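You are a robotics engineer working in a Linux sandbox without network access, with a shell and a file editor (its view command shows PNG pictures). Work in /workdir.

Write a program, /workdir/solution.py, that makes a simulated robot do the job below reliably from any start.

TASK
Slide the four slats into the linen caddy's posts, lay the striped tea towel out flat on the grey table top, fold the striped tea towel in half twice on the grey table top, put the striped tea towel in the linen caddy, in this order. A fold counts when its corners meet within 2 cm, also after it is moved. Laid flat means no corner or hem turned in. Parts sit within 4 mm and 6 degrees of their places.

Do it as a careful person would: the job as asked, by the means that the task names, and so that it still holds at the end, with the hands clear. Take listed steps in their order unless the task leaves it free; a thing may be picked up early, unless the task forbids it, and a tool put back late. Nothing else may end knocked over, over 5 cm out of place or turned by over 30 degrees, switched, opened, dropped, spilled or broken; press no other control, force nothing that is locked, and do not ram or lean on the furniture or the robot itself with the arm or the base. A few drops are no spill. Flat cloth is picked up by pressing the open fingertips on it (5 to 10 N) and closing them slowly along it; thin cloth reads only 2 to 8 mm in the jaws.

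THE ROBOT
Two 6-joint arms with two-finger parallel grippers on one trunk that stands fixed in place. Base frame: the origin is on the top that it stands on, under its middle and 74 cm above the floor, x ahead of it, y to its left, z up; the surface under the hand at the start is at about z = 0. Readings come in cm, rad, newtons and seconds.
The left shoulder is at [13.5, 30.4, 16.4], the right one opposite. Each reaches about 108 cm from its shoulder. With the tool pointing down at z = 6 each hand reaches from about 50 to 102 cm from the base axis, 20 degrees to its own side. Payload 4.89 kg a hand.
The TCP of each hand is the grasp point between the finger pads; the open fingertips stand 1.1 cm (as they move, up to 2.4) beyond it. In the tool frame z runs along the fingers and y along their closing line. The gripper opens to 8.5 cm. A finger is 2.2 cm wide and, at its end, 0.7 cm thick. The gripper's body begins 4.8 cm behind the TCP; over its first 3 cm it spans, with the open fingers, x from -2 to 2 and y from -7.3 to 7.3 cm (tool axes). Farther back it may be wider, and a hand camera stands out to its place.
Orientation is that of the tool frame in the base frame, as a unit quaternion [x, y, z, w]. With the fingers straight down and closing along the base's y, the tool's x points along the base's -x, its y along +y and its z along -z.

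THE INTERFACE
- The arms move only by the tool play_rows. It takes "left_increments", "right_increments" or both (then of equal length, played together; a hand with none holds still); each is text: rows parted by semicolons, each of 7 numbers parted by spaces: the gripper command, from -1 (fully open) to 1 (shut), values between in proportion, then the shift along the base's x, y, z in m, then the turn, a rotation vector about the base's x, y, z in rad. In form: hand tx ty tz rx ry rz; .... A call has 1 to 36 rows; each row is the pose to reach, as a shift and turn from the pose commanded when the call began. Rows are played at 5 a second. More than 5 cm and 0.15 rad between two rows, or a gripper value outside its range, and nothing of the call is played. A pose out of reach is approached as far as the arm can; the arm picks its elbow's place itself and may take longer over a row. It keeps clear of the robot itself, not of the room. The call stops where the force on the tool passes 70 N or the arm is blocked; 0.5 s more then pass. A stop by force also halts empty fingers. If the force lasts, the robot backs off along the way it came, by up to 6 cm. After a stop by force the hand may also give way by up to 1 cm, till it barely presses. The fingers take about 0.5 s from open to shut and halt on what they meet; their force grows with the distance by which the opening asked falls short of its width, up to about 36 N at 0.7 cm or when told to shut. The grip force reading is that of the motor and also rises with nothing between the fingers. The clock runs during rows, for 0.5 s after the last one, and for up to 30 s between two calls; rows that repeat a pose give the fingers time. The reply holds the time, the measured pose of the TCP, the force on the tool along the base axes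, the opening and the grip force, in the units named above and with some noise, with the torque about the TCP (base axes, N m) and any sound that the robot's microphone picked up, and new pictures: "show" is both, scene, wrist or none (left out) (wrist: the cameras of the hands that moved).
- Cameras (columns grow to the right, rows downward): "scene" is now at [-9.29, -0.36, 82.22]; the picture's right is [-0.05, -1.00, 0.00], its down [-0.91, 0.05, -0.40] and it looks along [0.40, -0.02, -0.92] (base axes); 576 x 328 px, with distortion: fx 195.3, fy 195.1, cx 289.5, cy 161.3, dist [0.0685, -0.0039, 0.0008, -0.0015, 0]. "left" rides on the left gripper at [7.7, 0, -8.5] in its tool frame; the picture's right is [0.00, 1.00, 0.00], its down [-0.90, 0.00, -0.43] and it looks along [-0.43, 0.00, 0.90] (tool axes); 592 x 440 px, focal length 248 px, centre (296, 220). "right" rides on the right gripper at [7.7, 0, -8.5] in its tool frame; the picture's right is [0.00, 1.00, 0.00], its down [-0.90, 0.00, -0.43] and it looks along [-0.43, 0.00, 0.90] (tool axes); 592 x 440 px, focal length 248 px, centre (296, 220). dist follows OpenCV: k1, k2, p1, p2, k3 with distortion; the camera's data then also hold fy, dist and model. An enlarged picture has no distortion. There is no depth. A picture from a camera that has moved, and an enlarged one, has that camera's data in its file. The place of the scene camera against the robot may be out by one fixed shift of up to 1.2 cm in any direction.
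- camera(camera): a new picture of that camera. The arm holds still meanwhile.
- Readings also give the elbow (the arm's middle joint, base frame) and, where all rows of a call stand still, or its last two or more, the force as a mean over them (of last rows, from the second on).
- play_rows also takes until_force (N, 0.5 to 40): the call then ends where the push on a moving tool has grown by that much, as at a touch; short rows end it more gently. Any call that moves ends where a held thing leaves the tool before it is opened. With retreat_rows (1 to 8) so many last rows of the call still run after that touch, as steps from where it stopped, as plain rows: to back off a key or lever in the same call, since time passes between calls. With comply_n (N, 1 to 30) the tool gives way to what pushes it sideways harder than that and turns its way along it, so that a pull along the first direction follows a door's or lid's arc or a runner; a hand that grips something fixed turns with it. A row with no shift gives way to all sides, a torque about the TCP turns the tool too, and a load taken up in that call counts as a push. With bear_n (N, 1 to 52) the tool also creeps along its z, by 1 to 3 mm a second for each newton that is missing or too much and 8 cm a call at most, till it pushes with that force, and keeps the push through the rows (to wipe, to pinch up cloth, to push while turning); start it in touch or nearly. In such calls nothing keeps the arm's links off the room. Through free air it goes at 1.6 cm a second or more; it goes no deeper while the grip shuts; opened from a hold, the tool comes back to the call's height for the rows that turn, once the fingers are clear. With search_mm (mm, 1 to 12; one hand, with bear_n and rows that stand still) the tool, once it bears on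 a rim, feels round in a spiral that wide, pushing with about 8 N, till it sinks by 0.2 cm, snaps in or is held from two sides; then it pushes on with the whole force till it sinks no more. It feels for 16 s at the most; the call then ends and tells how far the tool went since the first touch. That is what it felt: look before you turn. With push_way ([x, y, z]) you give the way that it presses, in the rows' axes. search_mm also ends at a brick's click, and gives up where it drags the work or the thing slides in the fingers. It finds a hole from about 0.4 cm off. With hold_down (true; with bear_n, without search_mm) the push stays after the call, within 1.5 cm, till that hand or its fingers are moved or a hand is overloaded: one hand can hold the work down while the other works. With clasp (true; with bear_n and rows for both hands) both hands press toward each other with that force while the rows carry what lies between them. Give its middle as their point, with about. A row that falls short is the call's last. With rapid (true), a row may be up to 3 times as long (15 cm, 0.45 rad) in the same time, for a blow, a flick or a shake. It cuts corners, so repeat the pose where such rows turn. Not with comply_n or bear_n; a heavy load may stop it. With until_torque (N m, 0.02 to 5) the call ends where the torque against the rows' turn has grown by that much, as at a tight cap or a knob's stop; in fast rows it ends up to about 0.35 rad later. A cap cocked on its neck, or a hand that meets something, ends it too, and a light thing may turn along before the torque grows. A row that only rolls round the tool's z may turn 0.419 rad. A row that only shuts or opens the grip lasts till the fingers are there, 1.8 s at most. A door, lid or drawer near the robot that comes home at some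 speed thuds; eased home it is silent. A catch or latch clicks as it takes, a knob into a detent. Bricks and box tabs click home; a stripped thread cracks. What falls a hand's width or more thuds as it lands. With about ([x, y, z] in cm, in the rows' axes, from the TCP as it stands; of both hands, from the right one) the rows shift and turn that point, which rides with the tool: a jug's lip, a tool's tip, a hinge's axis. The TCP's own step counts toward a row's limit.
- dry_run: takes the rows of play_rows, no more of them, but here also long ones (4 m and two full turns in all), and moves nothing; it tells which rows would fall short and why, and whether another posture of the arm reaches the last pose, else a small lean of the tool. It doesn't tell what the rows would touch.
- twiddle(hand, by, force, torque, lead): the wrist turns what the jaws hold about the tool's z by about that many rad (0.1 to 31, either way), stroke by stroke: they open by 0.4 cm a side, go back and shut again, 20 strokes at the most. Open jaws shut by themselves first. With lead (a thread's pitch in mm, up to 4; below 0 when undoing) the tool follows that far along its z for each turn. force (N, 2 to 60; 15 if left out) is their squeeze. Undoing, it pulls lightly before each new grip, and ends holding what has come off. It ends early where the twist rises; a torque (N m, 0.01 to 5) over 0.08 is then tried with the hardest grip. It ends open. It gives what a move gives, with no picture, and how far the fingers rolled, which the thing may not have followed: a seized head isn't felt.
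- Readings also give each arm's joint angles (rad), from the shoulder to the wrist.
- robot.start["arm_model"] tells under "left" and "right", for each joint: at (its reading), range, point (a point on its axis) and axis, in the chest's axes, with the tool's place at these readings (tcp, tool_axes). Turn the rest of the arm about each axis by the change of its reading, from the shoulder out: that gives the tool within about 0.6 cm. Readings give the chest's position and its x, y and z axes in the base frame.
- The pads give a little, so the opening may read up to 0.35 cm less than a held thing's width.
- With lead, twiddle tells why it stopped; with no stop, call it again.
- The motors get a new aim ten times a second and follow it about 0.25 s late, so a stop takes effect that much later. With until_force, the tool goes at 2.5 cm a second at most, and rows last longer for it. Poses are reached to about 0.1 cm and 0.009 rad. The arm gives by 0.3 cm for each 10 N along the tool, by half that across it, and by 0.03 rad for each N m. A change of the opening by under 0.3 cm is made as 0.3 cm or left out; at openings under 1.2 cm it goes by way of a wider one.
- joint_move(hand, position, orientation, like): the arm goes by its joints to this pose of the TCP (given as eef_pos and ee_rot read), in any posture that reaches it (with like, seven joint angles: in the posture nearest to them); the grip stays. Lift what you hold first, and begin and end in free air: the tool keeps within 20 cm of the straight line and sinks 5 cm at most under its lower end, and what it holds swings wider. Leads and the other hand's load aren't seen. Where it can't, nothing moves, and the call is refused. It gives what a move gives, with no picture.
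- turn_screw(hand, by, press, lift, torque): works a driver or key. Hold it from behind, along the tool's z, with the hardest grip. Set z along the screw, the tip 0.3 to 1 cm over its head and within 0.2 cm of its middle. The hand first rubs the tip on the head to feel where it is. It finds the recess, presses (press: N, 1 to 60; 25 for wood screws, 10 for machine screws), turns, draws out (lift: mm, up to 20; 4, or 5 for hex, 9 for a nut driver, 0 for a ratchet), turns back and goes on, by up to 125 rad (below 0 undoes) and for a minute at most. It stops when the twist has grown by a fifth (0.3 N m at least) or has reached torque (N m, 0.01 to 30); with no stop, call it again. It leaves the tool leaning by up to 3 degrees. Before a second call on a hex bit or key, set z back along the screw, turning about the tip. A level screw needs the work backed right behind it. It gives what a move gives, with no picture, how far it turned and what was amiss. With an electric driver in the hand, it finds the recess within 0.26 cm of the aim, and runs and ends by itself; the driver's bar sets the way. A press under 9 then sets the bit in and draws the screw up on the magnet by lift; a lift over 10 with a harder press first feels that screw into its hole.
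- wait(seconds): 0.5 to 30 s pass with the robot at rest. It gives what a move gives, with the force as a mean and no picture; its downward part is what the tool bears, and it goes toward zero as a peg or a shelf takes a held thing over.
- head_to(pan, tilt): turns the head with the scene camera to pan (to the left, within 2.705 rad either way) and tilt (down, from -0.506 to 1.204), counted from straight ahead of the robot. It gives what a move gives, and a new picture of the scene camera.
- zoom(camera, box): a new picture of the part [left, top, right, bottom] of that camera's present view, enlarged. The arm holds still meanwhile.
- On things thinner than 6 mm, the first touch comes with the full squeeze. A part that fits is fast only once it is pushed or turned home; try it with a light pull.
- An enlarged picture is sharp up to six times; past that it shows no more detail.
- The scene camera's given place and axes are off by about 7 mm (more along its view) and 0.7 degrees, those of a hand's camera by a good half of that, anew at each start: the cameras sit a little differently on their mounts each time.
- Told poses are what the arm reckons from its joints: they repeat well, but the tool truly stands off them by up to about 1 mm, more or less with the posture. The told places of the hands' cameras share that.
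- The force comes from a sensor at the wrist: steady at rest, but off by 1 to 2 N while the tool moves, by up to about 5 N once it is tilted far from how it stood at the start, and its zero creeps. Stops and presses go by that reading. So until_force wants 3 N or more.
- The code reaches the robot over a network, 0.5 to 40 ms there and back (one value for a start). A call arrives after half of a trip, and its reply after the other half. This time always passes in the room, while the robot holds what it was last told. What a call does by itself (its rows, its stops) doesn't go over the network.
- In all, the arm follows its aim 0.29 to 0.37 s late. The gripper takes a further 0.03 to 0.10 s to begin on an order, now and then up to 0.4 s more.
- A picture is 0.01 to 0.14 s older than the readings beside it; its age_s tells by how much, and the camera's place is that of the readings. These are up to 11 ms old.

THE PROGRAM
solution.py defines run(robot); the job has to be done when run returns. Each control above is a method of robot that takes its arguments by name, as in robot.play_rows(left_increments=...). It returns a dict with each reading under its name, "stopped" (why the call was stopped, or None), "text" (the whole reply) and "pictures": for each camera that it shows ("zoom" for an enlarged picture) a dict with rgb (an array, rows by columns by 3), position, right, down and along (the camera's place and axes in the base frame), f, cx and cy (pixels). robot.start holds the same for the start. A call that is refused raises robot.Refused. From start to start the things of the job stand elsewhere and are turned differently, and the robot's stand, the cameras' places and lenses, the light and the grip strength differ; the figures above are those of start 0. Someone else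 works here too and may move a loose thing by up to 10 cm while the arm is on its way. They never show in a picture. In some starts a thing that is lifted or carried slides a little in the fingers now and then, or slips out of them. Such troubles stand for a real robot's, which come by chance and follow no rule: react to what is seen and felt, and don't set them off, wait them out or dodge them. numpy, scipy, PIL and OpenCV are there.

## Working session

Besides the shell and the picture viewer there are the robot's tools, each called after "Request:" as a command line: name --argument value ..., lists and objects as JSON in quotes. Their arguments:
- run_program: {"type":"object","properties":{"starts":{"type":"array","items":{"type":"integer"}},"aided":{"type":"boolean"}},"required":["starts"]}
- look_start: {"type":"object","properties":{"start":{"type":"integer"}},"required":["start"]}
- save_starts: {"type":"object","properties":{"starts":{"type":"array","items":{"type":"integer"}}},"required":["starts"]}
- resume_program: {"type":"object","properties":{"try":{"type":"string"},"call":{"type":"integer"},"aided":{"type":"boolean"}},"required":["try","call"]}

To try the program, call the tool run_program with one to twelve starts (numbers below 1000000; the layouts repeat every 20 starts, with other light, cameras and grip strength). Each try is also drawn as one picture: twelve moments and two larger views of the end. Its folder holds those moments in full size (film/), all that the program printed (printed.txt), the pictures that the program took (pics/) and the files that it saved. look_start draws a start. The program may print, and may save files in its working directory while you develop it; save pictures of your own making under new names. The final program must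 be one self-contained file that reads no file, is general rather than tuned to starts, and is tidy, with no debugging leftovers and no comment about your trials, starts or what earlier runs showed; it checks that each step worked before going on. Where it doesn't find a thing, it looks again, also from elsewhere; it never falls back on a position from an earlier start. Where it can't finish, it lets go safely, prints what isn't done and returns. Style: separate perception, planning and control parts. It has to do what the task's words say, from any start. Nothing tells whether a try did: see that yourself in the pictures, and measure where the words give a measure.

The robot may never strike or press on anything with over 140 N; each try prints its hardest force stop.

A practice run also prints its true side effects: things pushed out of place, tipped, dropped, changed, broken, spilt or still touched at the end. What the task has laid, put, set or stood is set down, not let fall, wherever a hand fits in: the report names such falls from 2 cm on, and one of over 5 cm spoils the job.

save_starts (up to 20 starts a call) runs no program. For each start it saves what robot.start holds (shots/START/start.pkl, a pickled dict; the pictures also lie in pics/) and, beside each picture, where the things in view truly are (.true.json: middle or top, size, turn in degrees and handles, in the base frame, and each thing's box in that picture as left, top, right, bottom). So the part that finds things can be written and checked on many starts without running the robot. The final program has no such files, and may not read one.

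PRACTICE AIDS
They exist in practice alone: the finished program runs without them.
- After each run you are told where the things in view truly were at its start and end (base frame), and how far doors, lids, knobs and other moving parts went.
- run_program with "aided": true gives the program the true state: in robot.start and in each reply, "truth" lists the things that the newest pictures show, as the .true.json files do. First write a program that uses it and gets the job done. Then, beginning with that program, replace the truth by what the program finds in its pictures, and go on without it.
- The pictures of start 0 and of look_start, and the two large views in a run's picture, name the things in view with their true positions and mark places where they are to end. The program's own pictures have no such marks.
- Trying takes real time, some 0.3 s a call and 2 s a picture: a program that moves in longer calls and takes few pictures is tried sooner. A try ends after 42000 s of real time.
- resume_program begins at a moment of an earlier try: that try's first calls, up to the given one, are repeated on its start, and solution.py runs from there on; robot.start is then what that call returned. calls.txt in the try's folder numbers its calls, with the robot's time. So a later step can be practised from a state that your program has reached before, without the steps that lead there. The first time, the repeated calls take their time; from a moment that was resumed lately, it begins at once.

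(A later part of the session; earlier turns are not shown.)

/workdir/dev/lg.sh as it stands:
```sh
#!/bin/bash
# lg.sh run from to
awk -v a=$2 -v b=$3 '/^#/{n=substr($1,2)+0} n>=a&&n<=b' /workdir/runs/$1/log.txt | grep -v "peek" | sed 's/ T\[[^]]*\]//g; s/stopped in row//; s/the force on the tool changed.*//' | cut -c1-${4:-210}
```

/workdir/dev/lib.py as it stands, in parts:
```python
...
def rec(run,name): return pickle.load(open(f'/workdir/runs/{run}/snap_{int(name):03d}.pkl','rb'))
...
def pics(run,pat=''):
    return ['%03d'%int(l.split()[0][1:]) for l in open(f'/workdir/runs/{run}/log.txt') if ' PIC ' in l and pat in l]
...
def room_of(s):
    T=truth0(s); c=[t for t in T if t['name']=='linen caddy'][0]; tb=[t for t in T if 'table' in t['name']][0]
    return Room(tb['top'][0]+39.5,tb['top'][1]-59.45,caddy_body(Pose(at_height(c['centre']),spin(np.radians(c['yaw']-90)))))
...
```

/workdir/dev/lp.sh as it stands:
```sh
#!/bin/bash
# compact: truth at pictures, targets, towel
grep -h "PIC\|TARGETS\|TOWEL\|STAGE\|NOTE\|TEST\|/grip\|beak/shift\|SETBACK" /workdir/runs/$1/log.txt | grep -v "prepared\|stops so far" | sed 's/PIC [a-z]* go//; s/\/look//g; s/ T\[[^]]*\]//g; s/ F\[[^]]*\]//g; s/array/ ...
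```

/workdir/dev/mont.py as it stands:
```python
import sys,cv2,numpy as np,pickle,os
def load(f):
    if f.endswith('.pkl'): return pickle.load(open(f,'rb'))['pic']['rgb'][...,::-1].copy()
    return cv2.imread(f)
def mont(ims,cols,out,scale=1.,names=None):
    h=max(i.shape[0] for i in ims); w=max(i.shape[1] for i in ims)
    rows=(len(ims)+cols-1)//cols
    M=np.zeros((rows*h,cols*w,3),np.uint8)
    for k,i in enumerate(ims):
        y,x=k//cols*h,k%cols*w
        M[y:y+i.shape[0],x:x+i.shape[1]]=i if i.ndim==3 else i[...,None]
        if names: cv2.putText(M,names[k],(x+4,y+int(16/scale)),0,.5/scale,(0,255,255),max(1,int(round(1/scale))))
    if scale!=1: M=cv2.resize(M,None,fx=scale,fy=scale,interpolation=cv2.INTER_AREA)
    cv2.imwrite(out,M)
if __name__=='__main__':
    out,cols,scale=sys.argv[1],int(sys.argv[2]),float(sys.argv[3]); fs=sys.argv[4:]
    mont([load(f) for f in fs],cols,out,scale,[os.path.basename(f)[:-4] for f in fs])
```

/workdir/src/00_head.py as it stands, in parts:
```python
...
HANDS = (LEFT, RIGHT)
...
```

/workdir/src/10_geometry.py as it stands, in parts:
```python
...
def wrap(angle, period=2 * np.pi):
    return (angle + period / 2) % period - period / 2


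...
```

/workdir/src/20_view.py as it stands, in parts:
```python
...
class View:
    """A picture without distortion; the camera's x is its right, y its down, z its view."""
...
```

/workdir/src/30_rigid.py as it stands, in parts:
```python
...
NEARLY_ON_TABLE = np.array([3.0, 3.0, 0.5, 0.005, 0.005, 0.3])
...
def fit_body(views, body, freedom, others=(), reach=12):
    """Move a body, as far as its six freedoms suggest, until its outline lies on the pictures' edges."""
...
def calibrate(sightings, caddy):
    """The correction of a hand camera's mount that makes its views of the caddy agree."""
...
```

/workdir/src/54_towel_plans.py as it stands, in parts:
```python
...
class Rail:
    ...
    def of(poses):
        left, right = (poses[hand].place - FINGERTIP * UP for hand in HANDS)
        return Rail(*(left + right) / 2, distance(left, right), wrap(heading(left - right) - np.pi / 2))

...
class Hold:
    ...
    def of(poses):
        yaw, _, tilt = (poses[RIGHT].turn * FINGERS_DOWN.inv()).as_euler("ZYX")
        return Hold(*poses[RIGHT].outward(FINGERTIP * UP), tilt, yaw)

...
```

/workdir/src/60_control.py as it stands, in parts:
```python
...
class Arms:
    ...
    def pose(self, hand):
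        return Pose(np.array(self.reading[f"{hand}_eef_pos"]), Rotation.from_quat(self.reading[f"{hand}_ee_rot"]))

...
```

View /workdir/v/a.png

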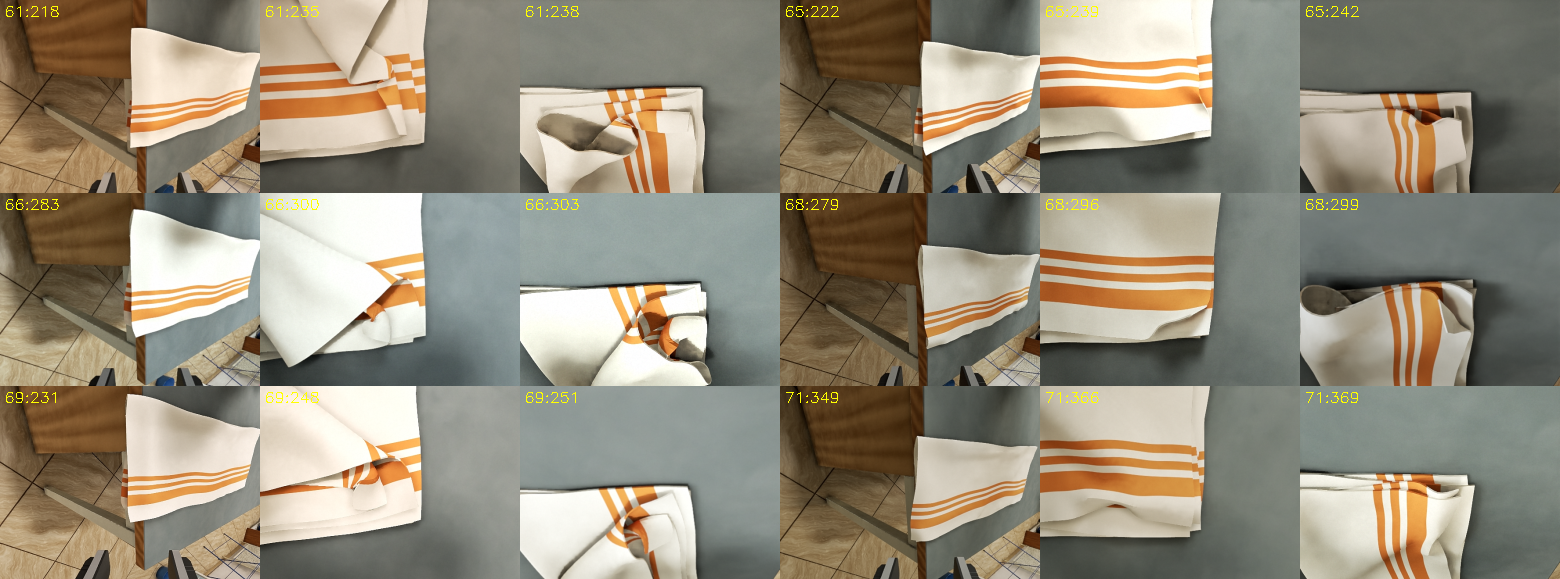

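```bash
cd /workdir && bash dev/lg.sh 057_start60 14 40 150 | tail -14; echo; bash dev/lp.sh 057_start67 230 | sed -n '/STAGE slats/,$p' | tail -12; echo; bash dev/lp.sh 057_start70 330 | sed -n '/STAGE slats/,$p' | grep -v "/grip"; grep "hem_ends\|first_hold\|second_hold\|tighten" runs/057_start70/log.txt | cut -c1-150; sed -n '/def stow/,/def let_go/p' old/src_v2/74_towel.py
```

```text
#14 t=20.6 go/calibrate/view_from/rest | l [34.48, 11.99, 29.72] y-90.2 F[0.1, -0.1, -0.3] op2.24 | r [47.98, -42.0, 29.97] y0.0 F[-0.2, 0.7, 0.6] op2
#15 PIC left go/calibrate/view_from/look ([[32.4, -19.8, 0.1], [35.9, -10.3, 0.1], [41.0, -10.1, 0.1], [53.1, -24.0, 0.1]], 0.21, 6.2)
#16 t=24.5 go/calibrate/view_from/travel/move/complete | l [47.97, 54.03, 29.98] y0.0 F[0.2, -0.3, -0.7] op2.24 | r [54.0, 1.68, 29.73] y-0.0 F[-0.6, 
#17 t=25.5 go/calibrate/view_from/rest | l [47.97, 53.98, 29.99] y-0.1 F[0.2, -0.4, -0.5] op2.24 | r [54.1, 1.67, 29.73] y-0.1 F[-0.4, 0.1, 0.5] op2.2
#18 PIC right go/calibrate/view_from/look ([[32.4, -19.8, 0.1], [35.9, -10.3, 0.1], [41.0, -10.1, 0.1], [53.1, -24.0, 0.1]], 0.21, 6.2)
#19 t=29.4 go/calibrate/view_from/travel/move/complete | l [47.96, 53.99, 29.99] y-0.1 F[0.4, -0.3, -0.6] op2.24 | r [34.07, 21.68, 29.75] y90.1 F[-0.
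#20 t=30.4 go/calibrate/view_from/rest | l [47.97, 53.99, 29.99] y-0.1 F[0.3, -0.4, -0.5] op2.24 | r [34.08, 21.67, 29.76] y90.1 F[-0.1, 0.5, 0.6] op2
#21 PIC right go/calibrate/view_from/look ([[32.4, -19.8, 0.1], [35.9, -10.3, 0.1], [41.0, -10.1, 0.1], [53.1, -24.0, 0.1]], 0.21, 6.2)
#22 t=34.0 go/calibrate/view_from/travel/move/complete | l [47.97, 53.99, 29.99] y-0.1 F[0.1, -0.4, -0.6] op2.24 | r [63.22, 9.53, 29.71] y45.1 F[-0.5
#23 t=35.0 go/calibrate/view_from/rest | l [47.96, 53.99, 29.99] y-0.1 F[0.3, -0.4, -0.7] op2.24 | r [63.19, 9.57, 29.74] y45.1 F[-0.5, 0.2, 0.8] op2.
#24 PIC right go/calibrate/view_from/look ([[32.4, -19.8, 0.1], [35.9, -10.3, 0.1], [41.0, -10.1, 0.1], [53.1, -24.0, 0.1]], 0.21, 6.2)

TOWEL  area 0.21 size [12.34 18.33 18.37 14.66] uneven 5.3 oblong [[30.7, -20.4], [42.5, -16.7], [48.2, -34.1], [29.9, -35.1]] [([48.1, -34.0], 0.95), ([31.0, -20.4], 1.05), ([28.0, -24.9], 0.53)]
#144 /spread/take_up/overview ([[44.5, -51.1, 0.1], [43.9, -65.9, 0.7], [37.9, -29.4, 0.1], [51.6, -17.6, 0.4]], 0.38, 4.1)
TOWEL  area 0.40 size [11.92 53.99  1.15 52.86] uneven 3.7 oblong [[39.7, -18.4], [51.6, -17.6], [44.8, -71.1], [43.6, -71.1]] [([49.0, -63.9], 0.48), ([51.7, -17.8], 0.92)]
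#164 /spread/timed/lay_out/stroke_off/grip | l [34.73, -9.61, 2.92] y-89.9 op3.6 | r [34.62, -59.71, 2.95] y89.8 op3.63 
#168 /spread/overview ([[58.6, -45.2, 0.1], [33.4, -59.0, 0.1], [56.4, -23.4, 0.1], [32.3, -8.3, 1.2]], 0.59, 2.7)
TOWEL  area 0.60 size [29.37 22.52 30.13 52.04] uneven 6.2 oblong [[31.3, -8.0], [56.5, -23.1], [58.6, -45.5], [32.2, -60.0]] [([58.7, -45.2], 1.05), ([56.5, -23.4], 1.05)]
#187 /spread/timed/lay_out/stroke_off/grip | l [30.78, -18.18, 2.97] y-89.8 op3.63 | r [30.67, -61.64, 2.94] y89.8 op3.63 
#191 /spread/overview ([[27.9, -62.8, 1.3], [58.5, -62.4, 1.8], [57.6, -16.7, 0.1], [27.7, -17.7, 1.8]], 1.0, 1.8)
TOWEL  area 1.02 size [30.57 46.85 31.36 45.92] uneven 1.7 oblong [[27.3, -17.5], [57.8, -16.6], [59.1, -63.5], [27.8, -63.5]] [([27.9, -63.3], 1.02), ([59.2, -63.2], 0.91), ([57.7, -16.7], 0.97), ([27.4, -17.6], 1.03)]
STAGE flat 191
#207 /fold_lengthwise/stroke_off/grip | l [37.05, -34.0, 3.05] y-90.2 op2.97 | r [36.87, -76.21, 3.04] y89.8 op3.04 
  NOTE left hand out of reach, approached as far as the arm can: row 10 (row 10: the arm would meet the other arm; short by 0.9 cm and 0.0 rad)

STAGE slats 128
#131 /spread/overview ([[32.4, -29.8, 0.1], [35.9, -20.3, 0.1], [41.0, -20.1, 0.1], [53.1, -34.0, 0.1]], 0.21, 6.2)
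TOWEL  area 0.21 size [12.76 18.09 18.39 14.63] uneven 5.5 oblong [[35.5, -20.6], [47.7, -16.9], [53.3, -34.1], [35.0, -35.2]] [([53.2, -34.0], 0.77), ([56.9, -27.5], 0.37), ([35.8, -20.5], 1.04), ([33.0, -25.6], 0.4)]
#144 /spread/take_up/overview ([[44.5, -43.2, 0.1], [43.9, -65.6, 0.6], [37.5, -32.5, 0.1], [48.2, -16.6, 0.1]], 0.41, 4.7)
TOWEL  area 0.43 size [12.28 54.75  2.2  51.  ] uneven 5.9 oblong [[41.3, -19.5], [53.2, -16.2], [45.8, -70.4], [43.6, -70.4]] [([37.5, -32.5], 1.06)]
#170 /spread/overview ([[60.1, -41.9, 0.1], [32.2, -54.5, 0.1], [52.7, -15.7, 0.1], [33.5, -9.1, 0.1]], 0.55, 2.5)
TOWEL  area 0.56 size [22.71 27.58 30.61 49.  ] uneven 4.4 oblong [[32.2, -5.9], [52.7, -15.6], [60.1, -42.1], [32.3, -54.9]] [([32.4, -54.8], 0.31), ([60.0, -42.0], 1.07), ([52.6, -15.7], 1.04)]
#194 /spread/overview ([[32.6, -54.3, 1.2], [63.0, -48.9, 1.1], [52.9, -4.3, 0.1], [31.5, -14.5, 2.7]], 0.93, 2.7)
TOWEL  area 0.95 size [24.02 45.42 31.74 45.24] uneven 3.2 oblong [[29.7, -9.6], [53.3, -4.9], [63.5, -49.1], [32.2, -54.8]] [([32.3, -54.6], 1.05), ([63.3, -49.1], 1.01), ([53.2, -5.0], 0.91)]
#208 /spread/take_up/overview ([[39.1, -58.7, 1.0], [43.9, -64.1, 2.8], [46.9, -26.0, 0.2], [35.6, -17.9, 0.1]], 0.45, 3.8)
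TOWEL  area 0.47 size [17.58 36.4  11.8  51.43] uneven 4.1 oblong [[36.2, -16.2], [52.8, -22.1], [52.5, -58.5], [44.3, -67.0]] [([38.9, -59.0], 0.96)]
#230 /spread/overview ([[60.8, -45.4, 0.1], [33.5, -58.0, 0.1], [57.3, -20.8, 0.1], [32.3, -14.0, 0.1]], 0.58, 2.6)
TOWEL  area 0.59 size [26.05 25.55 29.83 47.68] uneven 6.3 oblong [[33.2, -10.5], [57.2, -20.5], [60.7, -45.8], [33.5, -58.2]] [([33.5, -57.9], 1.05), ([60.7, -45.5], 1.06), ([57.3, -20.8], 1.03)]
#252 /spread/overview ([[61.6, -56.1, 0.1], [30.9, -54.0, 1.4], [33.0, -9.8, 1.4], [62.2, -11.8, 2.2]], 0.99, 2.2)
TOWEL  area 1.01 size [30.32 45.25 31.16 45.19] uneven 1.4 oblong [[32.7, -9.3], [63.0, -10.9], [61.6, -56.1], [30.5, -54.4]] [([30.6, -54.3], 0.97), ([61.3, -56.1], 1.04), ([32.6, -9.5], 0.97)]
  > hem_ends None (0.0s)
  > first_hold [right, Corner([35.81, -20.46], [0.87, -0.49], [-0.55, -0.83], 1.040, 0.960)] (0.0s)
  > second_hold Corner([53.06, -16.27], [0.05, -1.0], [-1.0, -0.04], 0.000, 0.878) (0.0s)
#155 t=256.7 go/spread/timed/lay_out/tighten/rest | l [47.92, -9.58, 38.37] y-90.0 F[0.4, -0.8, -1.0] T[0.09, 0.05, -0.07] op0.33 | r [47.97, -54.76, 
#156 t=257.5 spread/timed/lay_out/tighten/carry/lead/complete | l [47.92, -9.2, 38.39] y-90.0 F[0.3, -0.5, -0.5] T[0.04, 0.04, -0.03] op0.33 | r [47.9
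#157 t=258.4 spread/timed/lay_out/tighten/carry/lead/complete | l [47.9, -8.79, 38.36] y-90.0 F[0.3, -1.0, -0.6] T[0.05, 0.02, -0.03] op0.33 | r [47.9
#158 t=259.2 spread/timed/lay_out/tighten/carry/lead/complete | l [47.91, -8.37, 38.44] y-90.0 F[0.2, -1.1, -0.3] T[0.03, -0.01, -0.05] op0.33 | r [48
#159 t=260.1 spread/timed/lay_out/tighten/carry/lead/complete | l [47.94, -8.03, 38.41] y-90.0 F[0.3, -1.2, -0.7] T[-0.02, 0.03, -0.04] op0.33 | r [47
  > tighten 48.385 (0.0s)
  > hem_ends {left: Corner([32.28, -5.98], [0.92, -0.39], [-0.1, -1.0], 0.000, 1.000), right: Corner([60.02, -42.02], [-0.41, 0.91], [-0.9, -0.44], 1.
#179 t=311.1 go/spread/timed/lay_out/tighten/rest | l [47.85, -10.85, 38.44] y-89.6 F[0.5, -0.2, -0.8] T[0.04, 0.07, 0.0] op0.39 | r [47.96, -51.75, 3
#180 t=311.9 spread/timed/lay_out/tighten/carry/lead/complete | l [47.93, -10.45, 38.43] y-89.6 F[0.5, -0.4, -0.4] T[0.08, 0.05, 0.01] op0.39 | r [47.
#181 t=312.9 spread/timed/lay_out/tighten/carry/lead/complete | l [47.92, -10.02, 38.49] y-89.6 F[0.4, -0.4, -0.5] T[0.07, 0.03, 0.0] op0.39 | r [47.9
#182 t=313.8 spread/timed/lay_out/tighten/carry/lead/complete | l [47.92, -9.59, 38.47] y-89.6 F[0.1, -1.3, -0.5] T[0.1, -0.01, 0.0] op0.39 | r [47.96
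#183 t=314.6 spread/timed/lay_out/tighten/carry/lead/complete | l [47.89, -9.23, 38.45] y-89.6 F[0.4, -3.0, -0.4] T[0.05, 0.05, 0.02] op0.39 | r [47.9
  > tighten 44.148 (0.0s)
  > hem_ends None (0.0s)
  > first_hold [right, Corner([63.33, -49.06], [-0.16, 0.99], [-1.0, -0.08], 1.006, 1.000)] (0.0s)
  > second_hold Corner([37.86, -15.73], [0.65, -0.76], [-0.68, -0.73], 0.106, 0.688) (0.0s)
#214 t=392.2 go/spread/timed/lay_out/tighten/rest | l [47.89, -9.56, 38.42] y-89.9 F[-0.4, -0.3, -0.8] T[0.01, -0.07, -0.05] op0.93 | r [47.94, -55.5,
#215 t=393.1 spread/timed/lay_out/tighten/carry/lead/complete | l [47.83, -9.2, 38.39] y-89.9 F[0.3, -0.7, -0.8] T[0.1, 0.02, -0.03] op0.93 | r [47.95
#216 t=394.0 spread/timed/lay_out/tighten/carry/lead/complete | l [47.81, -8.77, 38.37] y-89.9 F[0.2, -0.9, -0.5] T[0.09, 0.02, 0.01] op0.93 | r [47.9
#217 t=394.8 spread/timed/lay_out/tighten/carry/lead/complete | l [47.82, -8.36, 38.42] y-89.9 F[0.2, -0.9, -0.5] T[0.08, 0.01, -0.02] op0.93 | r [47.
#218 t=395.7 spread/timed/lay_out/tighten/carry/lead/complete | l [47.81, -7.97, 38.44] y-89.9 F[0.1, -0.7, -0.6] T[0.0, -0.02, -0.02] op0.93 | r [47.
#219 t=396.5 spread/timed/lay_out/tighten/carry/lead/complete | l [47.89, -7.58, 38.4] y-89.9 F[0.4, -1.3, -0.4] T[0.05, 0.01, 0.0] op0.93 | r [47.99,
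  > tighten 49.973 (0.0s)
  > hem_ends {left: Corner([57.28, -20.8], [-0.35, -0.94], [-0.86, 0.52], 1.035, 1.000), right: Corner([33.5, -57.9], [0.51, 0.86], [0.86, -0.51], 1.0
#238 t=446.7 go/spread/timed/lay_out/tighten/rest | l [47.87, -11.15, 38.46] y-89.7 F[0.4, -0.6, -1.1] T[0.08, 0.02, -0.05] op0.24 | r [47.91, -51.36,
#239 t=447.5 spread/timed/lay_out/tighten/carry/lead/complete | l [47.87, -10.78, 38.47] y-89.7 F[-0.1, -0.5, -0.9] T[0.08, -0.04, -0.06] op0.24 | r [
#240 t=448.4 spread/timed/lay_out/tighten/carry/lead/complete | l [47.86, -10.36, 38.46] y-89.7 F[0.3, -0.7, -0.8] T[0.05, 0.03, -0.04] op0.24 | r [47
#241 t=449.2 spread/timed/lay_out/tighten/carry/lead/complete | l [47.85, -9.98, 38.45] y-89.7 F[0.0, -2.1, -0.6] T[0.02, -0.04, -0.04] op0.24 | r [47
  > tighten 42.654 (0.0s)
  > hem_ends {left: Corner([62.85, -10.96], [0.43, -0.9], [-0.9, 0.43], 0.276, 1.000), right: Corner([61.31, -56.13], [0.18, 0.98], [-0.99, 0.16], 1.0
    def stow(self, corner):
        """Carry the folded towel by its open end and draw it over the caddy's far wall onto its floor."""
        arms, hands, edge = self.arms, self.hands, self.room.right
        hold, _ = self.take_overhang(corner[0])
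        hands.carry(Hold(hold.x, edge + 4.0, 10.0, 0.6), Hold(hold.x, edge + 14.0, 29.0))
        caddy = self.watch.caddy.pose
        yaw = wrap(caddy.yaw, np.pi)

        def over(along, height, tilt=0.0):
            place = caddy.place + spin(yaw).apply([along, TUNE['aside'] - TOWEL_SHORT / 4, height])
            return Hold(*place, tilt, yaw - np.pi / 2)

        hands.carry(over(17.0, 29.0), step=3.0)
        hands.carry(over(16.0, 16.0), over(3.0, 8.0, 0.5), over(-5.0, 5.0, 0.3), over(-9.2, TUNE['stow_z']), step=1.8)
        arms.grip([RIGHT], 1.6)
        arms.shift([RIGHT], 8.0 * UP, step=1.5)

    def let_go(self):
```

```bash
cd /workdir && cat dev/looks.py; python3 dev/looks.py 0.5 runs/057_start70 runs/057_start67
```

```text
import sys; sys.path.insert(0,'/workdir/dev')
from lib import *
import re
def corr(run):
    L=[l for l in open(f'/workdir/runs/{run}/log.txt') if l.startswith('CORR')]
    return {l.split()[1]:np.array(l.split()[2:],float) for l in L}
if __name__=='__main__':
  scale=float(sys.argv[1]); rows=[]
  for run in sys.argv[2:]:
    run=os.path.basename(run); s=int(run.split('start')[1]); ims=[]
    for p in pics(run,'look/overview'):
        r=rec(run,p); t,im=draw_towel(View.of(r['pic']).remounted(corr(run).get(r['cam'],np.zeros(6))),room_of(s),r['truth'],scale=scale)
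        im=np.ascontiguousarray(im); cv2.putText(im,f'{s}:{p}',(2,12),0,.4,(0,255,255)); ims.append(im)
    rows.append(ims)
  n=max(map(len,rows)); n=min(n,int(1600/rows[0][0].shape[1]))
  mont([im for r in rows for im in r+[r[0]*0]*(-len(r)%n)],n,'/workdir/v/a.png')
```

View /workdir/v/a.png

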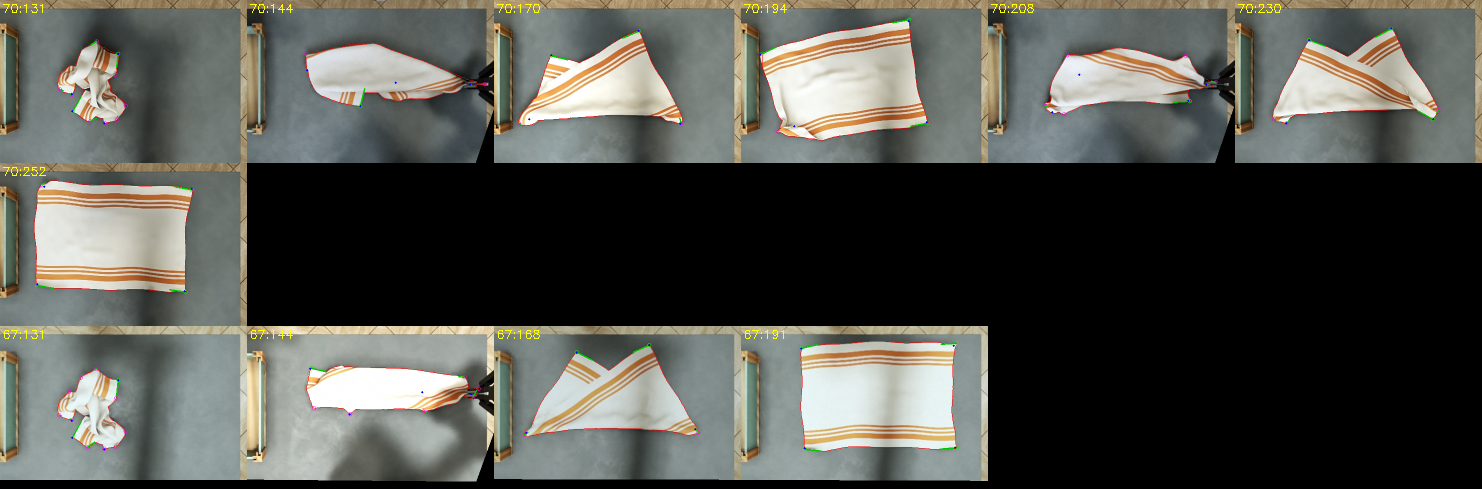

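```bash
cd /workdir && grep -h "find_room" runs/057*/log.txt runs/056*/log.txt | cut -c1-50 | paste - - -; sed -n '/^def calibrate/,/^def [a-z_]*(.*):$/p' src/30_rigid.py | head -40; cat > dev/t18.py <<'E'
import sys; sys.path.insert(0,'/workdir/dev')
from lib import *
for s in (60,64,61):
    run='057_start%d'%s; caddy=room_of(s).caddy
    for hand in HANDS:
        S=[]
        for p in pics(run,hand+' go/calibrate'):
            v=View.of(rec(run,p)['pic']); f=fit_body([v],caddy,NEARLY_ON_TABLE,[]); print(s,hand,p,round(f.agreement,2),sum(m.expected for m in f.matches)); S+=f.matches
        print(calibrate(S,caddy)[::2])
r=rec('057_start67',131); mont([r['pic']['rgb'][...,::-1]]+[rec('057_start60',p)['pic']['rgb'][...,::-1] for p in (18,21,24)],4,'/workdir/v/a.png',0.6)
E
python3 dev/t18.py
```

```text
  > find_room Room(66.818, -71.074, BP([46.28  8.2	  > find_room Room(66.936, -71.015, BP([46.78  7.6	  > find_room Room(66.756, -70.926, BP([46.77  8.1
  > find_room Room(66.895, -70.928, BP([45.59  7.4	  > find_room Room(66.743, -70.977, BP([45.3  7.5 	  > find_room Room(61.952, -75.889, BP([40.53  7.4
  > find_room Room(66.964, -70.811, BP([48.24  7.8	  > find_room Room(61.902, -71.189, BP([40.47  7.4	  > find_room Room(66.835, -70.819, BP([45.4  7.5 
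  > find_room Room(66.986, -70.788, BP([45.56  7.2	  > find_room Room(67.002, -70.928, BP([46.76  7.8	  > find_room Room(71.984, -60.951, BP([53.98 16.7
  > find_room Room(66.713, -70.934, BP([45.04  7.5	  > find_room Room(66.870, -70.906, BP([45.59  7.2	  > find_room Room(62.003, -70.828, BP([39.61  7.7
  > find_room Room(67.119, -71.215, BP([48.38  7.8	  > find_room Room(62.020, -70.822, BP([40.23  7.3	  > find_room Room(71.965, -71.208, BP([50.5   7.5
def calibrate(sightings, caddy):
    """The correction of a hand camera's mount that makes its views of the caddy agree."""
    spread = np.array([0.4, 0.4, 0.4, 0.007, 0.007, 0.007])

    def placed(guess):
        return caddy.pose.nudged([guess[6], guess[7], 0.0, 0.0, 0.0, guess[8] * 0.05])

    def errors(guess):
        seen = [m.errors(placed(guess), guess[:6] * spread) + guess[9] for m in sightings]
        return np.concatenate([*seen, 0.5 * guess[:6]])

    guess = least_squares(errors, np.zeros(10), loss="soft_l1").x
    guess = least_squares(errors, guess, loss="cauchy", f_scale=0.6).x
    return guess[:6] * spread, caddy.at(placed(guess)), float(np.median(np.abs(errors(guess))))


def oblong(half, angle, cell, size):
60 left 006 0.89 288
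60 left 009 0.9 293
60 left 012 0.93 314
60 left 015 0.98 309
(array([ 0.078, -0.015, -1.085,  0.006, -0.003, -0.006]), 0.31601805141570266)
60 right 018 0.69 387
60 right 021 0.7 422
60 right 024 0.89 325
(array([-0.068,  0.098,  1.472,  0.008,  0.001, -0.001]), 0.4101294127610661)
64 left 006 0.94 428
64 left 009 0.89 424
64 left 012 0.96 391
64 left 015 0.95 429
(array([ 0.199, -0.202,  0.4  ,  0.003,  0.   , -0.   ]), 0.33223306361470767)
64 right 018 0.89 398
64 right 021 0.98 417
(array([-0.252, -0.164,  0.221,  0.005, -0.007, -0.003]), 0.23599689138820745)
61 left 006 0.92 372
61 left 009 0.91 381
61 left 012 0.98 410
61 left 015 0.97 407
(array([-0.375,  0.014,  0.3  ,  0.004, -0.002, -0.004]), 0.33713436339128433)
61 right 018 0.94 414
61 right 021 0.91 401
61 right 024 0.96 429
61 right 027 0.96 429
(array([-0.003, -0.252,  0.617,  0.001, -0.002, -0.002]), 0.32488225465449344)
```

View /workdir/v/a.png

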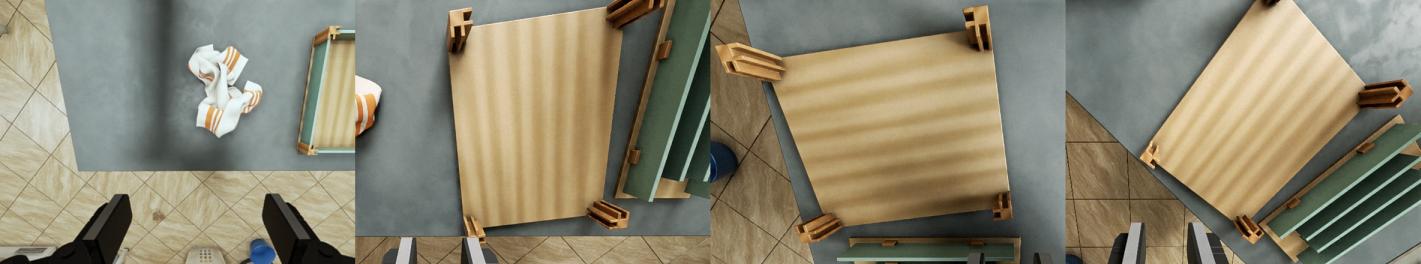

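```bash
cd /workdir && python3 - <<'E'
import sys; sys.path.insert(0,'/workdir/dev')
from lib import *
for s in range(20):
    r=room_of(s); print(s,round(r.far,1),round(r.right,1),r.caddy.pose.place[:2],round(np.degrees(wrap(r.caddy.pose.yaw,np.pi)),1),end=' | ')
E
echo; sed -n 1,175p src/30_rigid.py
```

```text
0 66.5 -60.5 [49.2 16.6] 7.0 | 1 66.5 -70.5 [46.4  8.1] 1.0 | 2 66.5 -70.5 [46.8  7.6] 0.0 | 3 66.5 -70.5 [46.7  8.1] -1.0 | 4 71.5 -60.5 [54.1 16.8] 3.0 | 5 66.5 -70.5 [45.5  7.5] 0.0 | 6 66.5 -70.5 [45.5  7.5] 0.0 | 7 61.5 -70.5 [40.5  7.5] 0.0 | 8 66.5 -70.5 [48.4  7.9] 2.0 | 9 61.5 -70.5 [40.5  7.5] 0.0 | 10 66.5 -70.5 [45.5  7.5] 0.0 | 11 66.5 -70.5 [45.5  7.5] 0.0 | 12 71.5 -70.5 [50.5  7.5] 0.0 | 13 66.5 -70.5 [49.4  6.6] -1.0 | 14 71.5 -70.5 [50.5  7.5] 0.0 | 15 66.5 -70.5 [45.5  7.5] 0.0 | 16 66.5 -70.5 [45.5  7.5] 0.0 | 17 66.5 -70.5 [45.5  7.5] 0.0 | 18 66.5 -70.5 [45.5  7.5] 0.0 | 19 66.5 -70.5 [49.2  6.7] 3.0 | 


# ======================================================================================
# Perception: the caddy and the slats
# ======================================================================================

TONE_STEP = {WARMTH: 0.35, GREENNESS: 0.08}


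def caddy_blocks():
    """The caddy as blocks (low corner, high corner): its floor, and four slotted posts."""
    blocks = [[[*-CADDY_HALF, 0.0], [*CADDY_HALF, CADDY_FLOOR]]]
    inner, deep = -POST_HALF, -POST_HALF - SLOT_DEPTH
    post = np.array([[[inner, inner], [POST_HALF, POST_HALF]],
                     [[deep, SLOT_HALF], [inner, POST_HALF]], [[deep, inner], [inner, -SLOT_HALF]],
                     [[SLOT_HALF, deep], [POST_HALF, inner]], [[inner, deep], [-SLOT_HALF, inner]]])
    for signs in itertools.product((-1, 1), repeat=2):
        for low, high in np.sort((post + POST_PLACE) * signs, axis=1):
            blocks.append([[*low, CADDY_FLOOR], [*high, POST_TOP]])
    return np.array(blocks)


@dataclass(frozen=True)
class Body:
    """A rigid thing that is made of blocks, with the tone that tells it from its background."""
    blocks: np.ndarray
    pose: Pose
    tone: int

    def at(self, pose):
        return replace(self, pose=pose)

    def corners(self):
        low, high = self.blocks[:, 0].min(0), self.blocks[:, 1].max(0)
        return self.pose.outward(list(itertools.product(*zip(low, high))))

    def gap(self, points):
        """How near the nearest of these points comes to the body."""
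        points = self.pose.inward(points)[:, None]
        outside = np.maximum(self.blocks[:, 0] - points, points - self.blocks[:, 1])
        return float(outside.max(axis=-1).min())

    def crosses(self, starts, ends):
        """Which of these stretches pass through the body."""
        starts = self.pose.inward(starts)[:, None]
        ways = self.pose.inward(ends).reshape(-1, 1, 3) - starts
        ways = np.where(np.abs(ways) < 1e-9, 1e-9, ways)
        a, b = (self.blocks[:, 0] - starts) / ways, (self.blocks[:, 1] - starts) / ways
        enter, leave = np.minimum(a, b).max(-1), np.maximum(a, b).min(-1)
        return np.any((enter < leave) & (leave > 0) & (enter < 1), axis=1)


def caddy_body(pose):
    return Body(caddy_blocks(), pose, WARMTH)


def slat_body(length, pose):
    """A slat; its frame lies at its middle, with x along it and y through it."""
    half = np.array([length, SLAT_THICKNESS, SLAT_HEIGHT]) / 2
    return Body(np.array([[-half, half]]), pose, GREENNESS)


def slat_length(slat):
    return float(2 * slat.blocks[0, 1, 0])


def outline(body, eye, others, clear):
    """Points of the outline, with tangents and normals, that have so much clear space behind them."""
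    local_eye = body.pose.inward(eye)
    points, tangents, normals = [], [], []
    for (low, high), axis, a, b in itertools.product(body.blocks, range(3), (-1, 1), (-1, 1)):
        tangent, first, second = np.roll(np.eye(3), -axis, axis=0)
        faces = a * first + b * second
        middle = (low + high) / 2 + faces * ((high - low) / 2 - EDGE_RADIUS)
        sight = local_eye - middle
        if (a * first @ sight > 0) == (b * second @ sight > 0):
            continue
        normal = unit(np.cross(tangent, sight))
        normal *= np.sign(normal @ faces)
        reach = max((high - low)[axis] / 2 - 0.22, 0.0)
        count = int(np.ceil(6 * np.sqrt(reach))) + 1
        for along in np.linspace(-reach, reach, count):
            points.append(middle + along * tangent + EDGE_RADIUS * normal)
            tangents.append(tangent)
            normals.append(normal)
    points, tangents, normals = np.array(points), np.array(tangents), np.array(normals)
    beside = body.pose.outward(points + 0.12 * normals)
    onward = unit(beside - eye)
    free = beside[:, 2] > 0.3
    for thing in (body, *others):
        free &= ~thing.crosses(beside + onward * (clear if thing.tone == body.tone else 0.0), eye)
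    return points[free], tangents[free], normals[free]


@dataclass(frozen=True)
class EdgeMatches:
    """Points of a body's outline, and where a picture shows the edge that belongs to each."""
    view: View
    points: np.ndarray
    pixels: np.ndarray
    across: np.ndarray
    expected: int

    def errors(self, pose, correction=None):
        view = self.view if correction is None else self.view.remounted(correction)
        return np.sum((view.pixels(pose.outward(self.points)) - self.pixels) * self.across, axis=1)


def match_edges(view, body, reach, others=(), by_tone=False):
    """Look within so many pixels of the outline for the end of the body's tone, or for any edge."""
    points, tangents, normals = outline(body, view.camera.place, others, 20.0 if by_tone else 0.5)
    if not len(points):
        return EdgeMatches(view, points, points[:, :2], points[:, :2], 0)
    pixels = view.pixels(body.pose.outward(points))
    along = unit(view.pixels(body.pose.outward(points + 0.1 * tangents)) - pixels)
    across = along[:, ::-1] * [1, -1]
    outside = view.pixels(body.pose.outward(points + 0.1 * normals)) - pixels
    across *= np.sign(np.sum(across * outside, axis=1, keepdims=True))
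    steps = np.arange(-reach - 2, reach + 2.1, 0.5)
    line = pixels[:, None] + steps[:, None] * across[:, None]
    profile = np.mean([view.colours(line + k * along[:, None]) for k in (-1.5, 0, 1.5)], axis=0)
    if by_tone:
        tone = tones(profile)[..., body.tone] / TONE_STEP[body.tone]
        tone = np.minimum(tone, tone.min(axis=1, keepdims=True) + 1.0)
        strength = -ndimage.gaussian_filter1d(tone, 2.0, axis=1, order=1) / 0.04
    else:
        strength = np.linalg.norm(ndimage.gaussian_filter1d(profile, 1.2, axis=1, order=1), axis=2) / 2.5
    inner = strength[:, 1:-1]
    peaks = np.where((inner > strength[:, :-2]) & (inner >= strength[:, 2:]), inner, 0.0)
    scores = peaks * np.exp(-0.5 * (steps[1:-1] / reach) ** 2) * (np.abs(steps[1:-1]) <= reach)
    rows, best = np.arange(len(points)), np.argmax(scores, axis=1) + 1
    before, top, after = (strength[rows, best + k] for k in (-1, 0, 1))
    offsets = steps[best] + 0.25 * (after - before) / np.maximum(2 * top - before - after, 1e-6)
    shown = view.shows(pixels, reach + 3)
    found = shown & (scores.max(axis=1) > 1.0)
    pixels = pixels + offsets[:, None] * across
    return EdgeMatches(view, points[found], pixels[found], across[found], int(shown.sum()))


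ON_TABLE = np.array([3.0, 3.0, 1e-4, 1e-5, 1e-5, 0.3])
NEARLY_ON_TABLE = np.array([3.0, 3.0, 0.5, 0.005, 0.005, 0.3])
ANY_WAY = np.array([0.5, 0.5, 0.5, 0.1, 0.05, 0.05])


@dataclass(frozen=True)
class Fit:
    body: Body
    matches: list

    @property
    def agreement(self):
        """The share of the outline that lies on an edge."""
        close = sum(np.sum(np.abs(each.errors(self.body.pose)) < 1.3) for each in self.matches)
        return float(close) / max(sum(each.expected for each in self.matches), 12)


def fit_body(views, body, freedom, others=(), reach=12):
    """Move a body, as far as its six freedoms suggest, until its outline lies on the pictures' edges."""
    first = body.pose
    change = np.zeros(6)
    for reach, by_tone in ((reach, True), (5, True), (2.5, False), (2, False)):
        matches = [match_edges(view, body, reach, others, by_tone) for view in views]

        def errors(guess):
            return np.concatenate([*(each.errors(first.nudged(guess * freedom)) for each in matches), 0.5 * guess])

        if sum(len(each.points) for each in matches) >= 12:
            change = least_squares(errors, change, loss="cauchy", f_scale=reach / 4).x
        body = body.at(first.nudged(change * freedom))
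    return Fit(body, matches)


def calibrate(sightings, caddy):
    """The correction of a hand camera's mount that makes its views of the caddy agree."""
    spread = np.array([0.4, 0.4, 0.4, 0.007, 0.007, 0.007])
```

```bash
cd /workdir && cat src/72_slats.py; cat dev/ed.py; bash dev/lg.sh 057_start67 207 210 260
```

```text
# ======================================================================================
# The job: the slats
# ======================================================================================

class SlatFitter:
    """Slides the slats into the posts with the left hand."""

    def __init__(self, arms, cameras, watch):
        self.arms, self.cameras, self.watch = arms, cameras, watch
        self.last_seen = None

    def fit_all(self):
        for _ in range(20):
            try:
                self.watch.take_stock(self.last_seen)
                if len(self.watch.filled) == 4:
                    return
                self.advance(*self.next_slat())
            except Setback as setback:
                print(f"Trying a slat again: {setback}")
                self.let_go()
        raise Setback("a slat won't go into its posts")

    def next_slat(self):
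        """The loose slat that is nearest to the caddy, the way to take it and the side for it."""
        watch = self.watch
        choices = [(slat, side) for slat in watch.loose for side, slot in enumerate(slots(watch.caddy))
                   if side not in watch.filled and slat_length(slot) == slat_length(slat)]
        if not choices:
            raise Setback("a slat is not to be found")
        slat, side = min(choices, key=lambda choice: distance(choice[0].pose.place, watch.caddy.pose.place))
        return slat, slat_grasp(slat, watch.beside(slat)), side

    def advance(self, slat, grasp, side):
        """Bring a slat one step nearer: free it, lay it flat, stand it up or slide it in."""
        grasp = self.approach(slat, grasp)
        held = grasp.pose.inward(self.last_seen.place)
        if grasp.room < 0.0 and not grasp.by_faces:
            self.draw_clear(slat, grasp)
            return
        self.pick(slat, grasp)
        if grasp.by_faces:
            self.slide_in(slat, held, side)
        elif grasp.lean > 1.25 and self.arms.opening(LEFT) > SLAT_HEIGHT - 0.4:
            self.stand_up(held)
        else:
            self.set_on_floor(LEFT, held)

    def approach(self, slat, grasp):
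        """Stop over the slat and make sure that it is still there."""
        others = self.watch.beside(slat)
        self.watch.loose = [other for other in self.watch.loose if other is not slat]
        self.last_seen = slat.pose
        self.arms.travel({LEFT: grasp.pose.shifted(12.0 * UP)}, width=grasp.width)
        fit = fit_body([self.cameras.look(LEFT, slat.corners())], slat, ON_TABLE / 10, others, 6)
        if fit.agreement < 0.35:
            raise Setback("the slat has been moved")
        if grasp.lean > 0.1:
            return grasp
        self.last_seen = fit.body.pose
        return slat_grasp(fit.body, others)

    def pick(self, slat, grasp):
        arms = self.arms
        arms.move({LEFT: grasp.pose.nudged([0.0, 0.0, -4.5, 0.0, 0.0, 0.0])})
        if arms.push(LEFT, grasp.pose.place - arms.aims[LEFT].place, 5.0, step=0.5):
            if distance(arms.pose(LEFT).place, grasp.pose.place) > (1.5 if grasp.by_faces else 0.4):
                raise Setback("the fingers don't get round the slat")
            arms.shift([LEFT], 0.25 * UP)
        arms.grip([LEFT], 0.0)
        if arms.opening(LEFT) > grasp.span + 0.6:
            self.release(LEFT)
            raise Setback("the fingers have closed on more than the slat")
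        self.check_hold(LEFT)
        self.carry(LEFT, arms.aims[LEFT].shifted((CARRY_HEIGHT - slat.corners()[:, 2].min()) * UP))

    def holds(self, hand):
        return self.arms.widths[hand] == 0.0 and self.arms.opening(hand) > SLAT_THICKNESS / 2

    def check_hold(self, hand):
        if not self.holds(hand):
            raise Setback("the slat is not in the fingers")

    def carry(self, hand, *poses):
        try:
            self.arms.move(*({hand: pose} for pose in poses), step=3.0)
        finally:
            self.last_seen = self.arms.pose(hand)
        self.check_hold(hand)

    def slide_in(self, slat, held, side):
        arms, watch = self.arms, self.watch
        home = holding_pose(LEFT, held, slots(watch.caddy)[side].pose, arms.aims[LEFT].yaw + np.pi)
        inward = unit(at_height(watch.caddy.pose.place - slots(watch.caddy)[side].pose.place))
        self.carry(LEFT, home.shifted(3.0 * inward + (CARRY_HEIGHT - CADDY_FLOOR) * UP))
        in_hand = slat.at(arms.pose(LEFT) * Pose(held, FINGERS_DOWN))
        view = self.cameras.look(LEFT, watch.surroundings())
        fit = fit_body([view], watch.caddy, ON_TABLE / 10, [in_hand, *watch.seated()], 5)
        if fit.agreement < 0.3 or distance(fit.body.pose.place, watch.caddy.pose.place) > 0.25:
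            watch.measure()
            home = holding_pose(LEFT, held, slots(watch.caddy)[side].pose, home.yaw + np.pi)
        self.carry(LEFT, home.shifted((CARRY_HEIGHT - CADDY_FLOOR) * UP))
        self.find_grooves(home)
        arms.push(LEFT, (home.place[2] - 0.6 - arms.aims[LEFT].place[2]) * UP, 10.0, step=0.4)
        self.release(LEFT)
        watch.filled.add(side)

    def find_grooves(self, home):
        """Lower the slat gently, a little to one side or the other until it enters both posts."""
        arms = self.arms
        rim = home.shifted((POST_TOP - CADDY_FLOOR) * UP)
        arms.push(LEFT, (rim.place[2] + 0.35 - arms.aims[LEFT].place[2]) * UP, 4.0)
        for along, across, turn in GROOVE_SEARCH:
            self.check_hold(LEFT)
            height = max(arms.aims[LEFT].place[2] + 0.15, rim.place[2] + 0.4)
            goal = raised(rim.nudged([along, across, 0.0, 0.0, 0.0, turn]), height)
            arms.move({LEFT: goal})
            arms.trim(LEFT, goal)
            if not arms.push(LEFT, (rim.place[2] - 1.2 - height) * UP, 3.5, step=0.2):
                return
            arms.shift([LEFT], 0.2 * UP)
        raise Setback("the slat doesn't enter the grooves")

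    def release(self, hand):
        self.arms.grip([hand], min(self.arms.opening(hand) + SLAT_OPENING - SLAT_THICKNESS, FULL_OPENING))
        self.arms.move({hand: raised(self.arms.aims[hand], CLEAR_HEIGHT)}, step=3.0)

    def set_on_floor(self, hand, held):
        """Set a slat down slantwise in the middle of the caddy, where there is room all round it."""
        spot = self.watch.caddy.pose * Pose((CARRY_HEIGHT + SLAT_HEIGHT / 2) * UP, spin(0.55))
        self.carry(hand, holding_pose(hand, held, spot, self.arms.aims[hand].yaw + np.pi))
        self.arms.push(hand, -(CARRY_HEIGHT + SLAT_HEIGHT / 2) * UP, 4.0, step=0.4)
        self.release(hand)

    def stand_up(self, held):
        """Pass a slat that is held flat to the right hand, which stands it on its edge."""
        arms = self.arms
        place = at_height(self.watch.caddy.pose.place, CARRY_HEIGHT + SLAT_HEIGHT / 2)
        giver, taker = handover_poses(place, held)
        self.carry(LEFT, giver)
        taken, taker = taker.inward(place), arms.pose(LEFT) * giver.inverse() * taker
        arms.move({RIGHT: taker.nudged([0.0, 0.0, -7.0, 0.0, 0.0, 0.0])}, width=SLAT_OPENING + 1.0)
        arms.push(RIGHT, taker.place - arms.aims[RIGHT].place, 5.0, step=0.5)
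        arms.grip([RIGHT], 0.0)
        self.check_hold(RIGHT)
        arms.grip([LEFT], SLAT_HEIGHT + 1.5)
        arms.move({LEFT: arms.aims[LEFT].nudged([0.0, 0.0, -8.0, 0.0, 0.0, 0.0])}, {LEFT: OUT_OF_THE_WAY[LEFT]})
        self.set_on_floor(RIGHT, taken)

    def draw_clear(self, slat, grasp):
        """Slide a lying slat away from its neighbours with the fingertips."""
        arms, others = self.arms, self.watch.beside(slat)
        ways = [side * at_height(left_of(direction(slat.pose.yaw))) for side in (-1, 1)]
        way = max(ways, key=lambda each: min(thing.gap([at_height(slat.pose.place + 4 * each, 4.0)]) for thing in others))
        arms.move({LEFT: Pose(slat.pose.place + (FINGERTIP + 3.0) * UP, grasp.pose.turn)}, width=0.5)
        arms.push(LEFT, -4.0 * UP, 4.0)
        arms.shift([LEFT], -0.1 * UP)
        arms.push(LEFT, 3.0 * way, 8.0)
        self.release(LEFT)

    def let_go(self):
        """After a setback: empty hands draw back, and a slat that is still held is set down."""
        arms = self.arms
        holder = next((hand for hand in HANDS if self.holds(hand)), None)
        for hand in set(HANDS) - {holder}:
            if arms.aims[hand].place[2] < 2 * CLEAR_HEIGHT:
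                arms.grip([hand], max(arms.widths[hand], SLAT_OPENING))
                arms.move({hand: arms.aims[hand].nudged([0.0, 0.0, -8.0, 0.0, 0.0, 0.0])})
            if holder:
                arms.travel({hand: OUT_OF_THE_WAY[hand]})
        if holder:
            try:
                self.set_on_floor(holder, np.array([0.0, 0.0, SLAT_HEIGHT / 2 - SLAT_BITE]))
            except Setback:
                self.release(holder)
def sub(p,a,b,n=1):
    p='/workdir/'+p; s=open(p).read(); assert a in s,(p,a); open(p,'w').write(s.replace(a,b) if n==0 else s.replace(a,b,n))
def between(p,a,b,new):
    p='/workdir/'+p; s=open(p).read(); i=s.index(a); j=s.index(b,i) if b else len(s); open(p,'w').write(s[:i]+new+s[j:])
def append(p,t): open('/workdir/'+p,'a').write(t)
#207 t=387.8 go/fold_lengthwise/stroke_off/grip | l [37.05, -34.0, 3.05] y-90.2 F[1.3, -0.4, 0.2] op2.97 | r [36.87, -76.21, 3.04] y89.8 F[0.5, -0.2, 0.5] op3.04 
#208 t=390.4 go/fold_lengthwise/stroke_off/lead/complete | l [32.02, -33.96, 3.88] y-90.2 F[1.0, -0.5, -0.3] op2.97 | r [31.85, -76.21, 4.79] y89.8 F[0.4, 0.4, 0.8] op3.04 
  NOTE left hand out of reach, approached as far as the arm can: row 10 (row 10: the arm would meet the other arm; short by 0.9 cm and 0.0 rad)
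```

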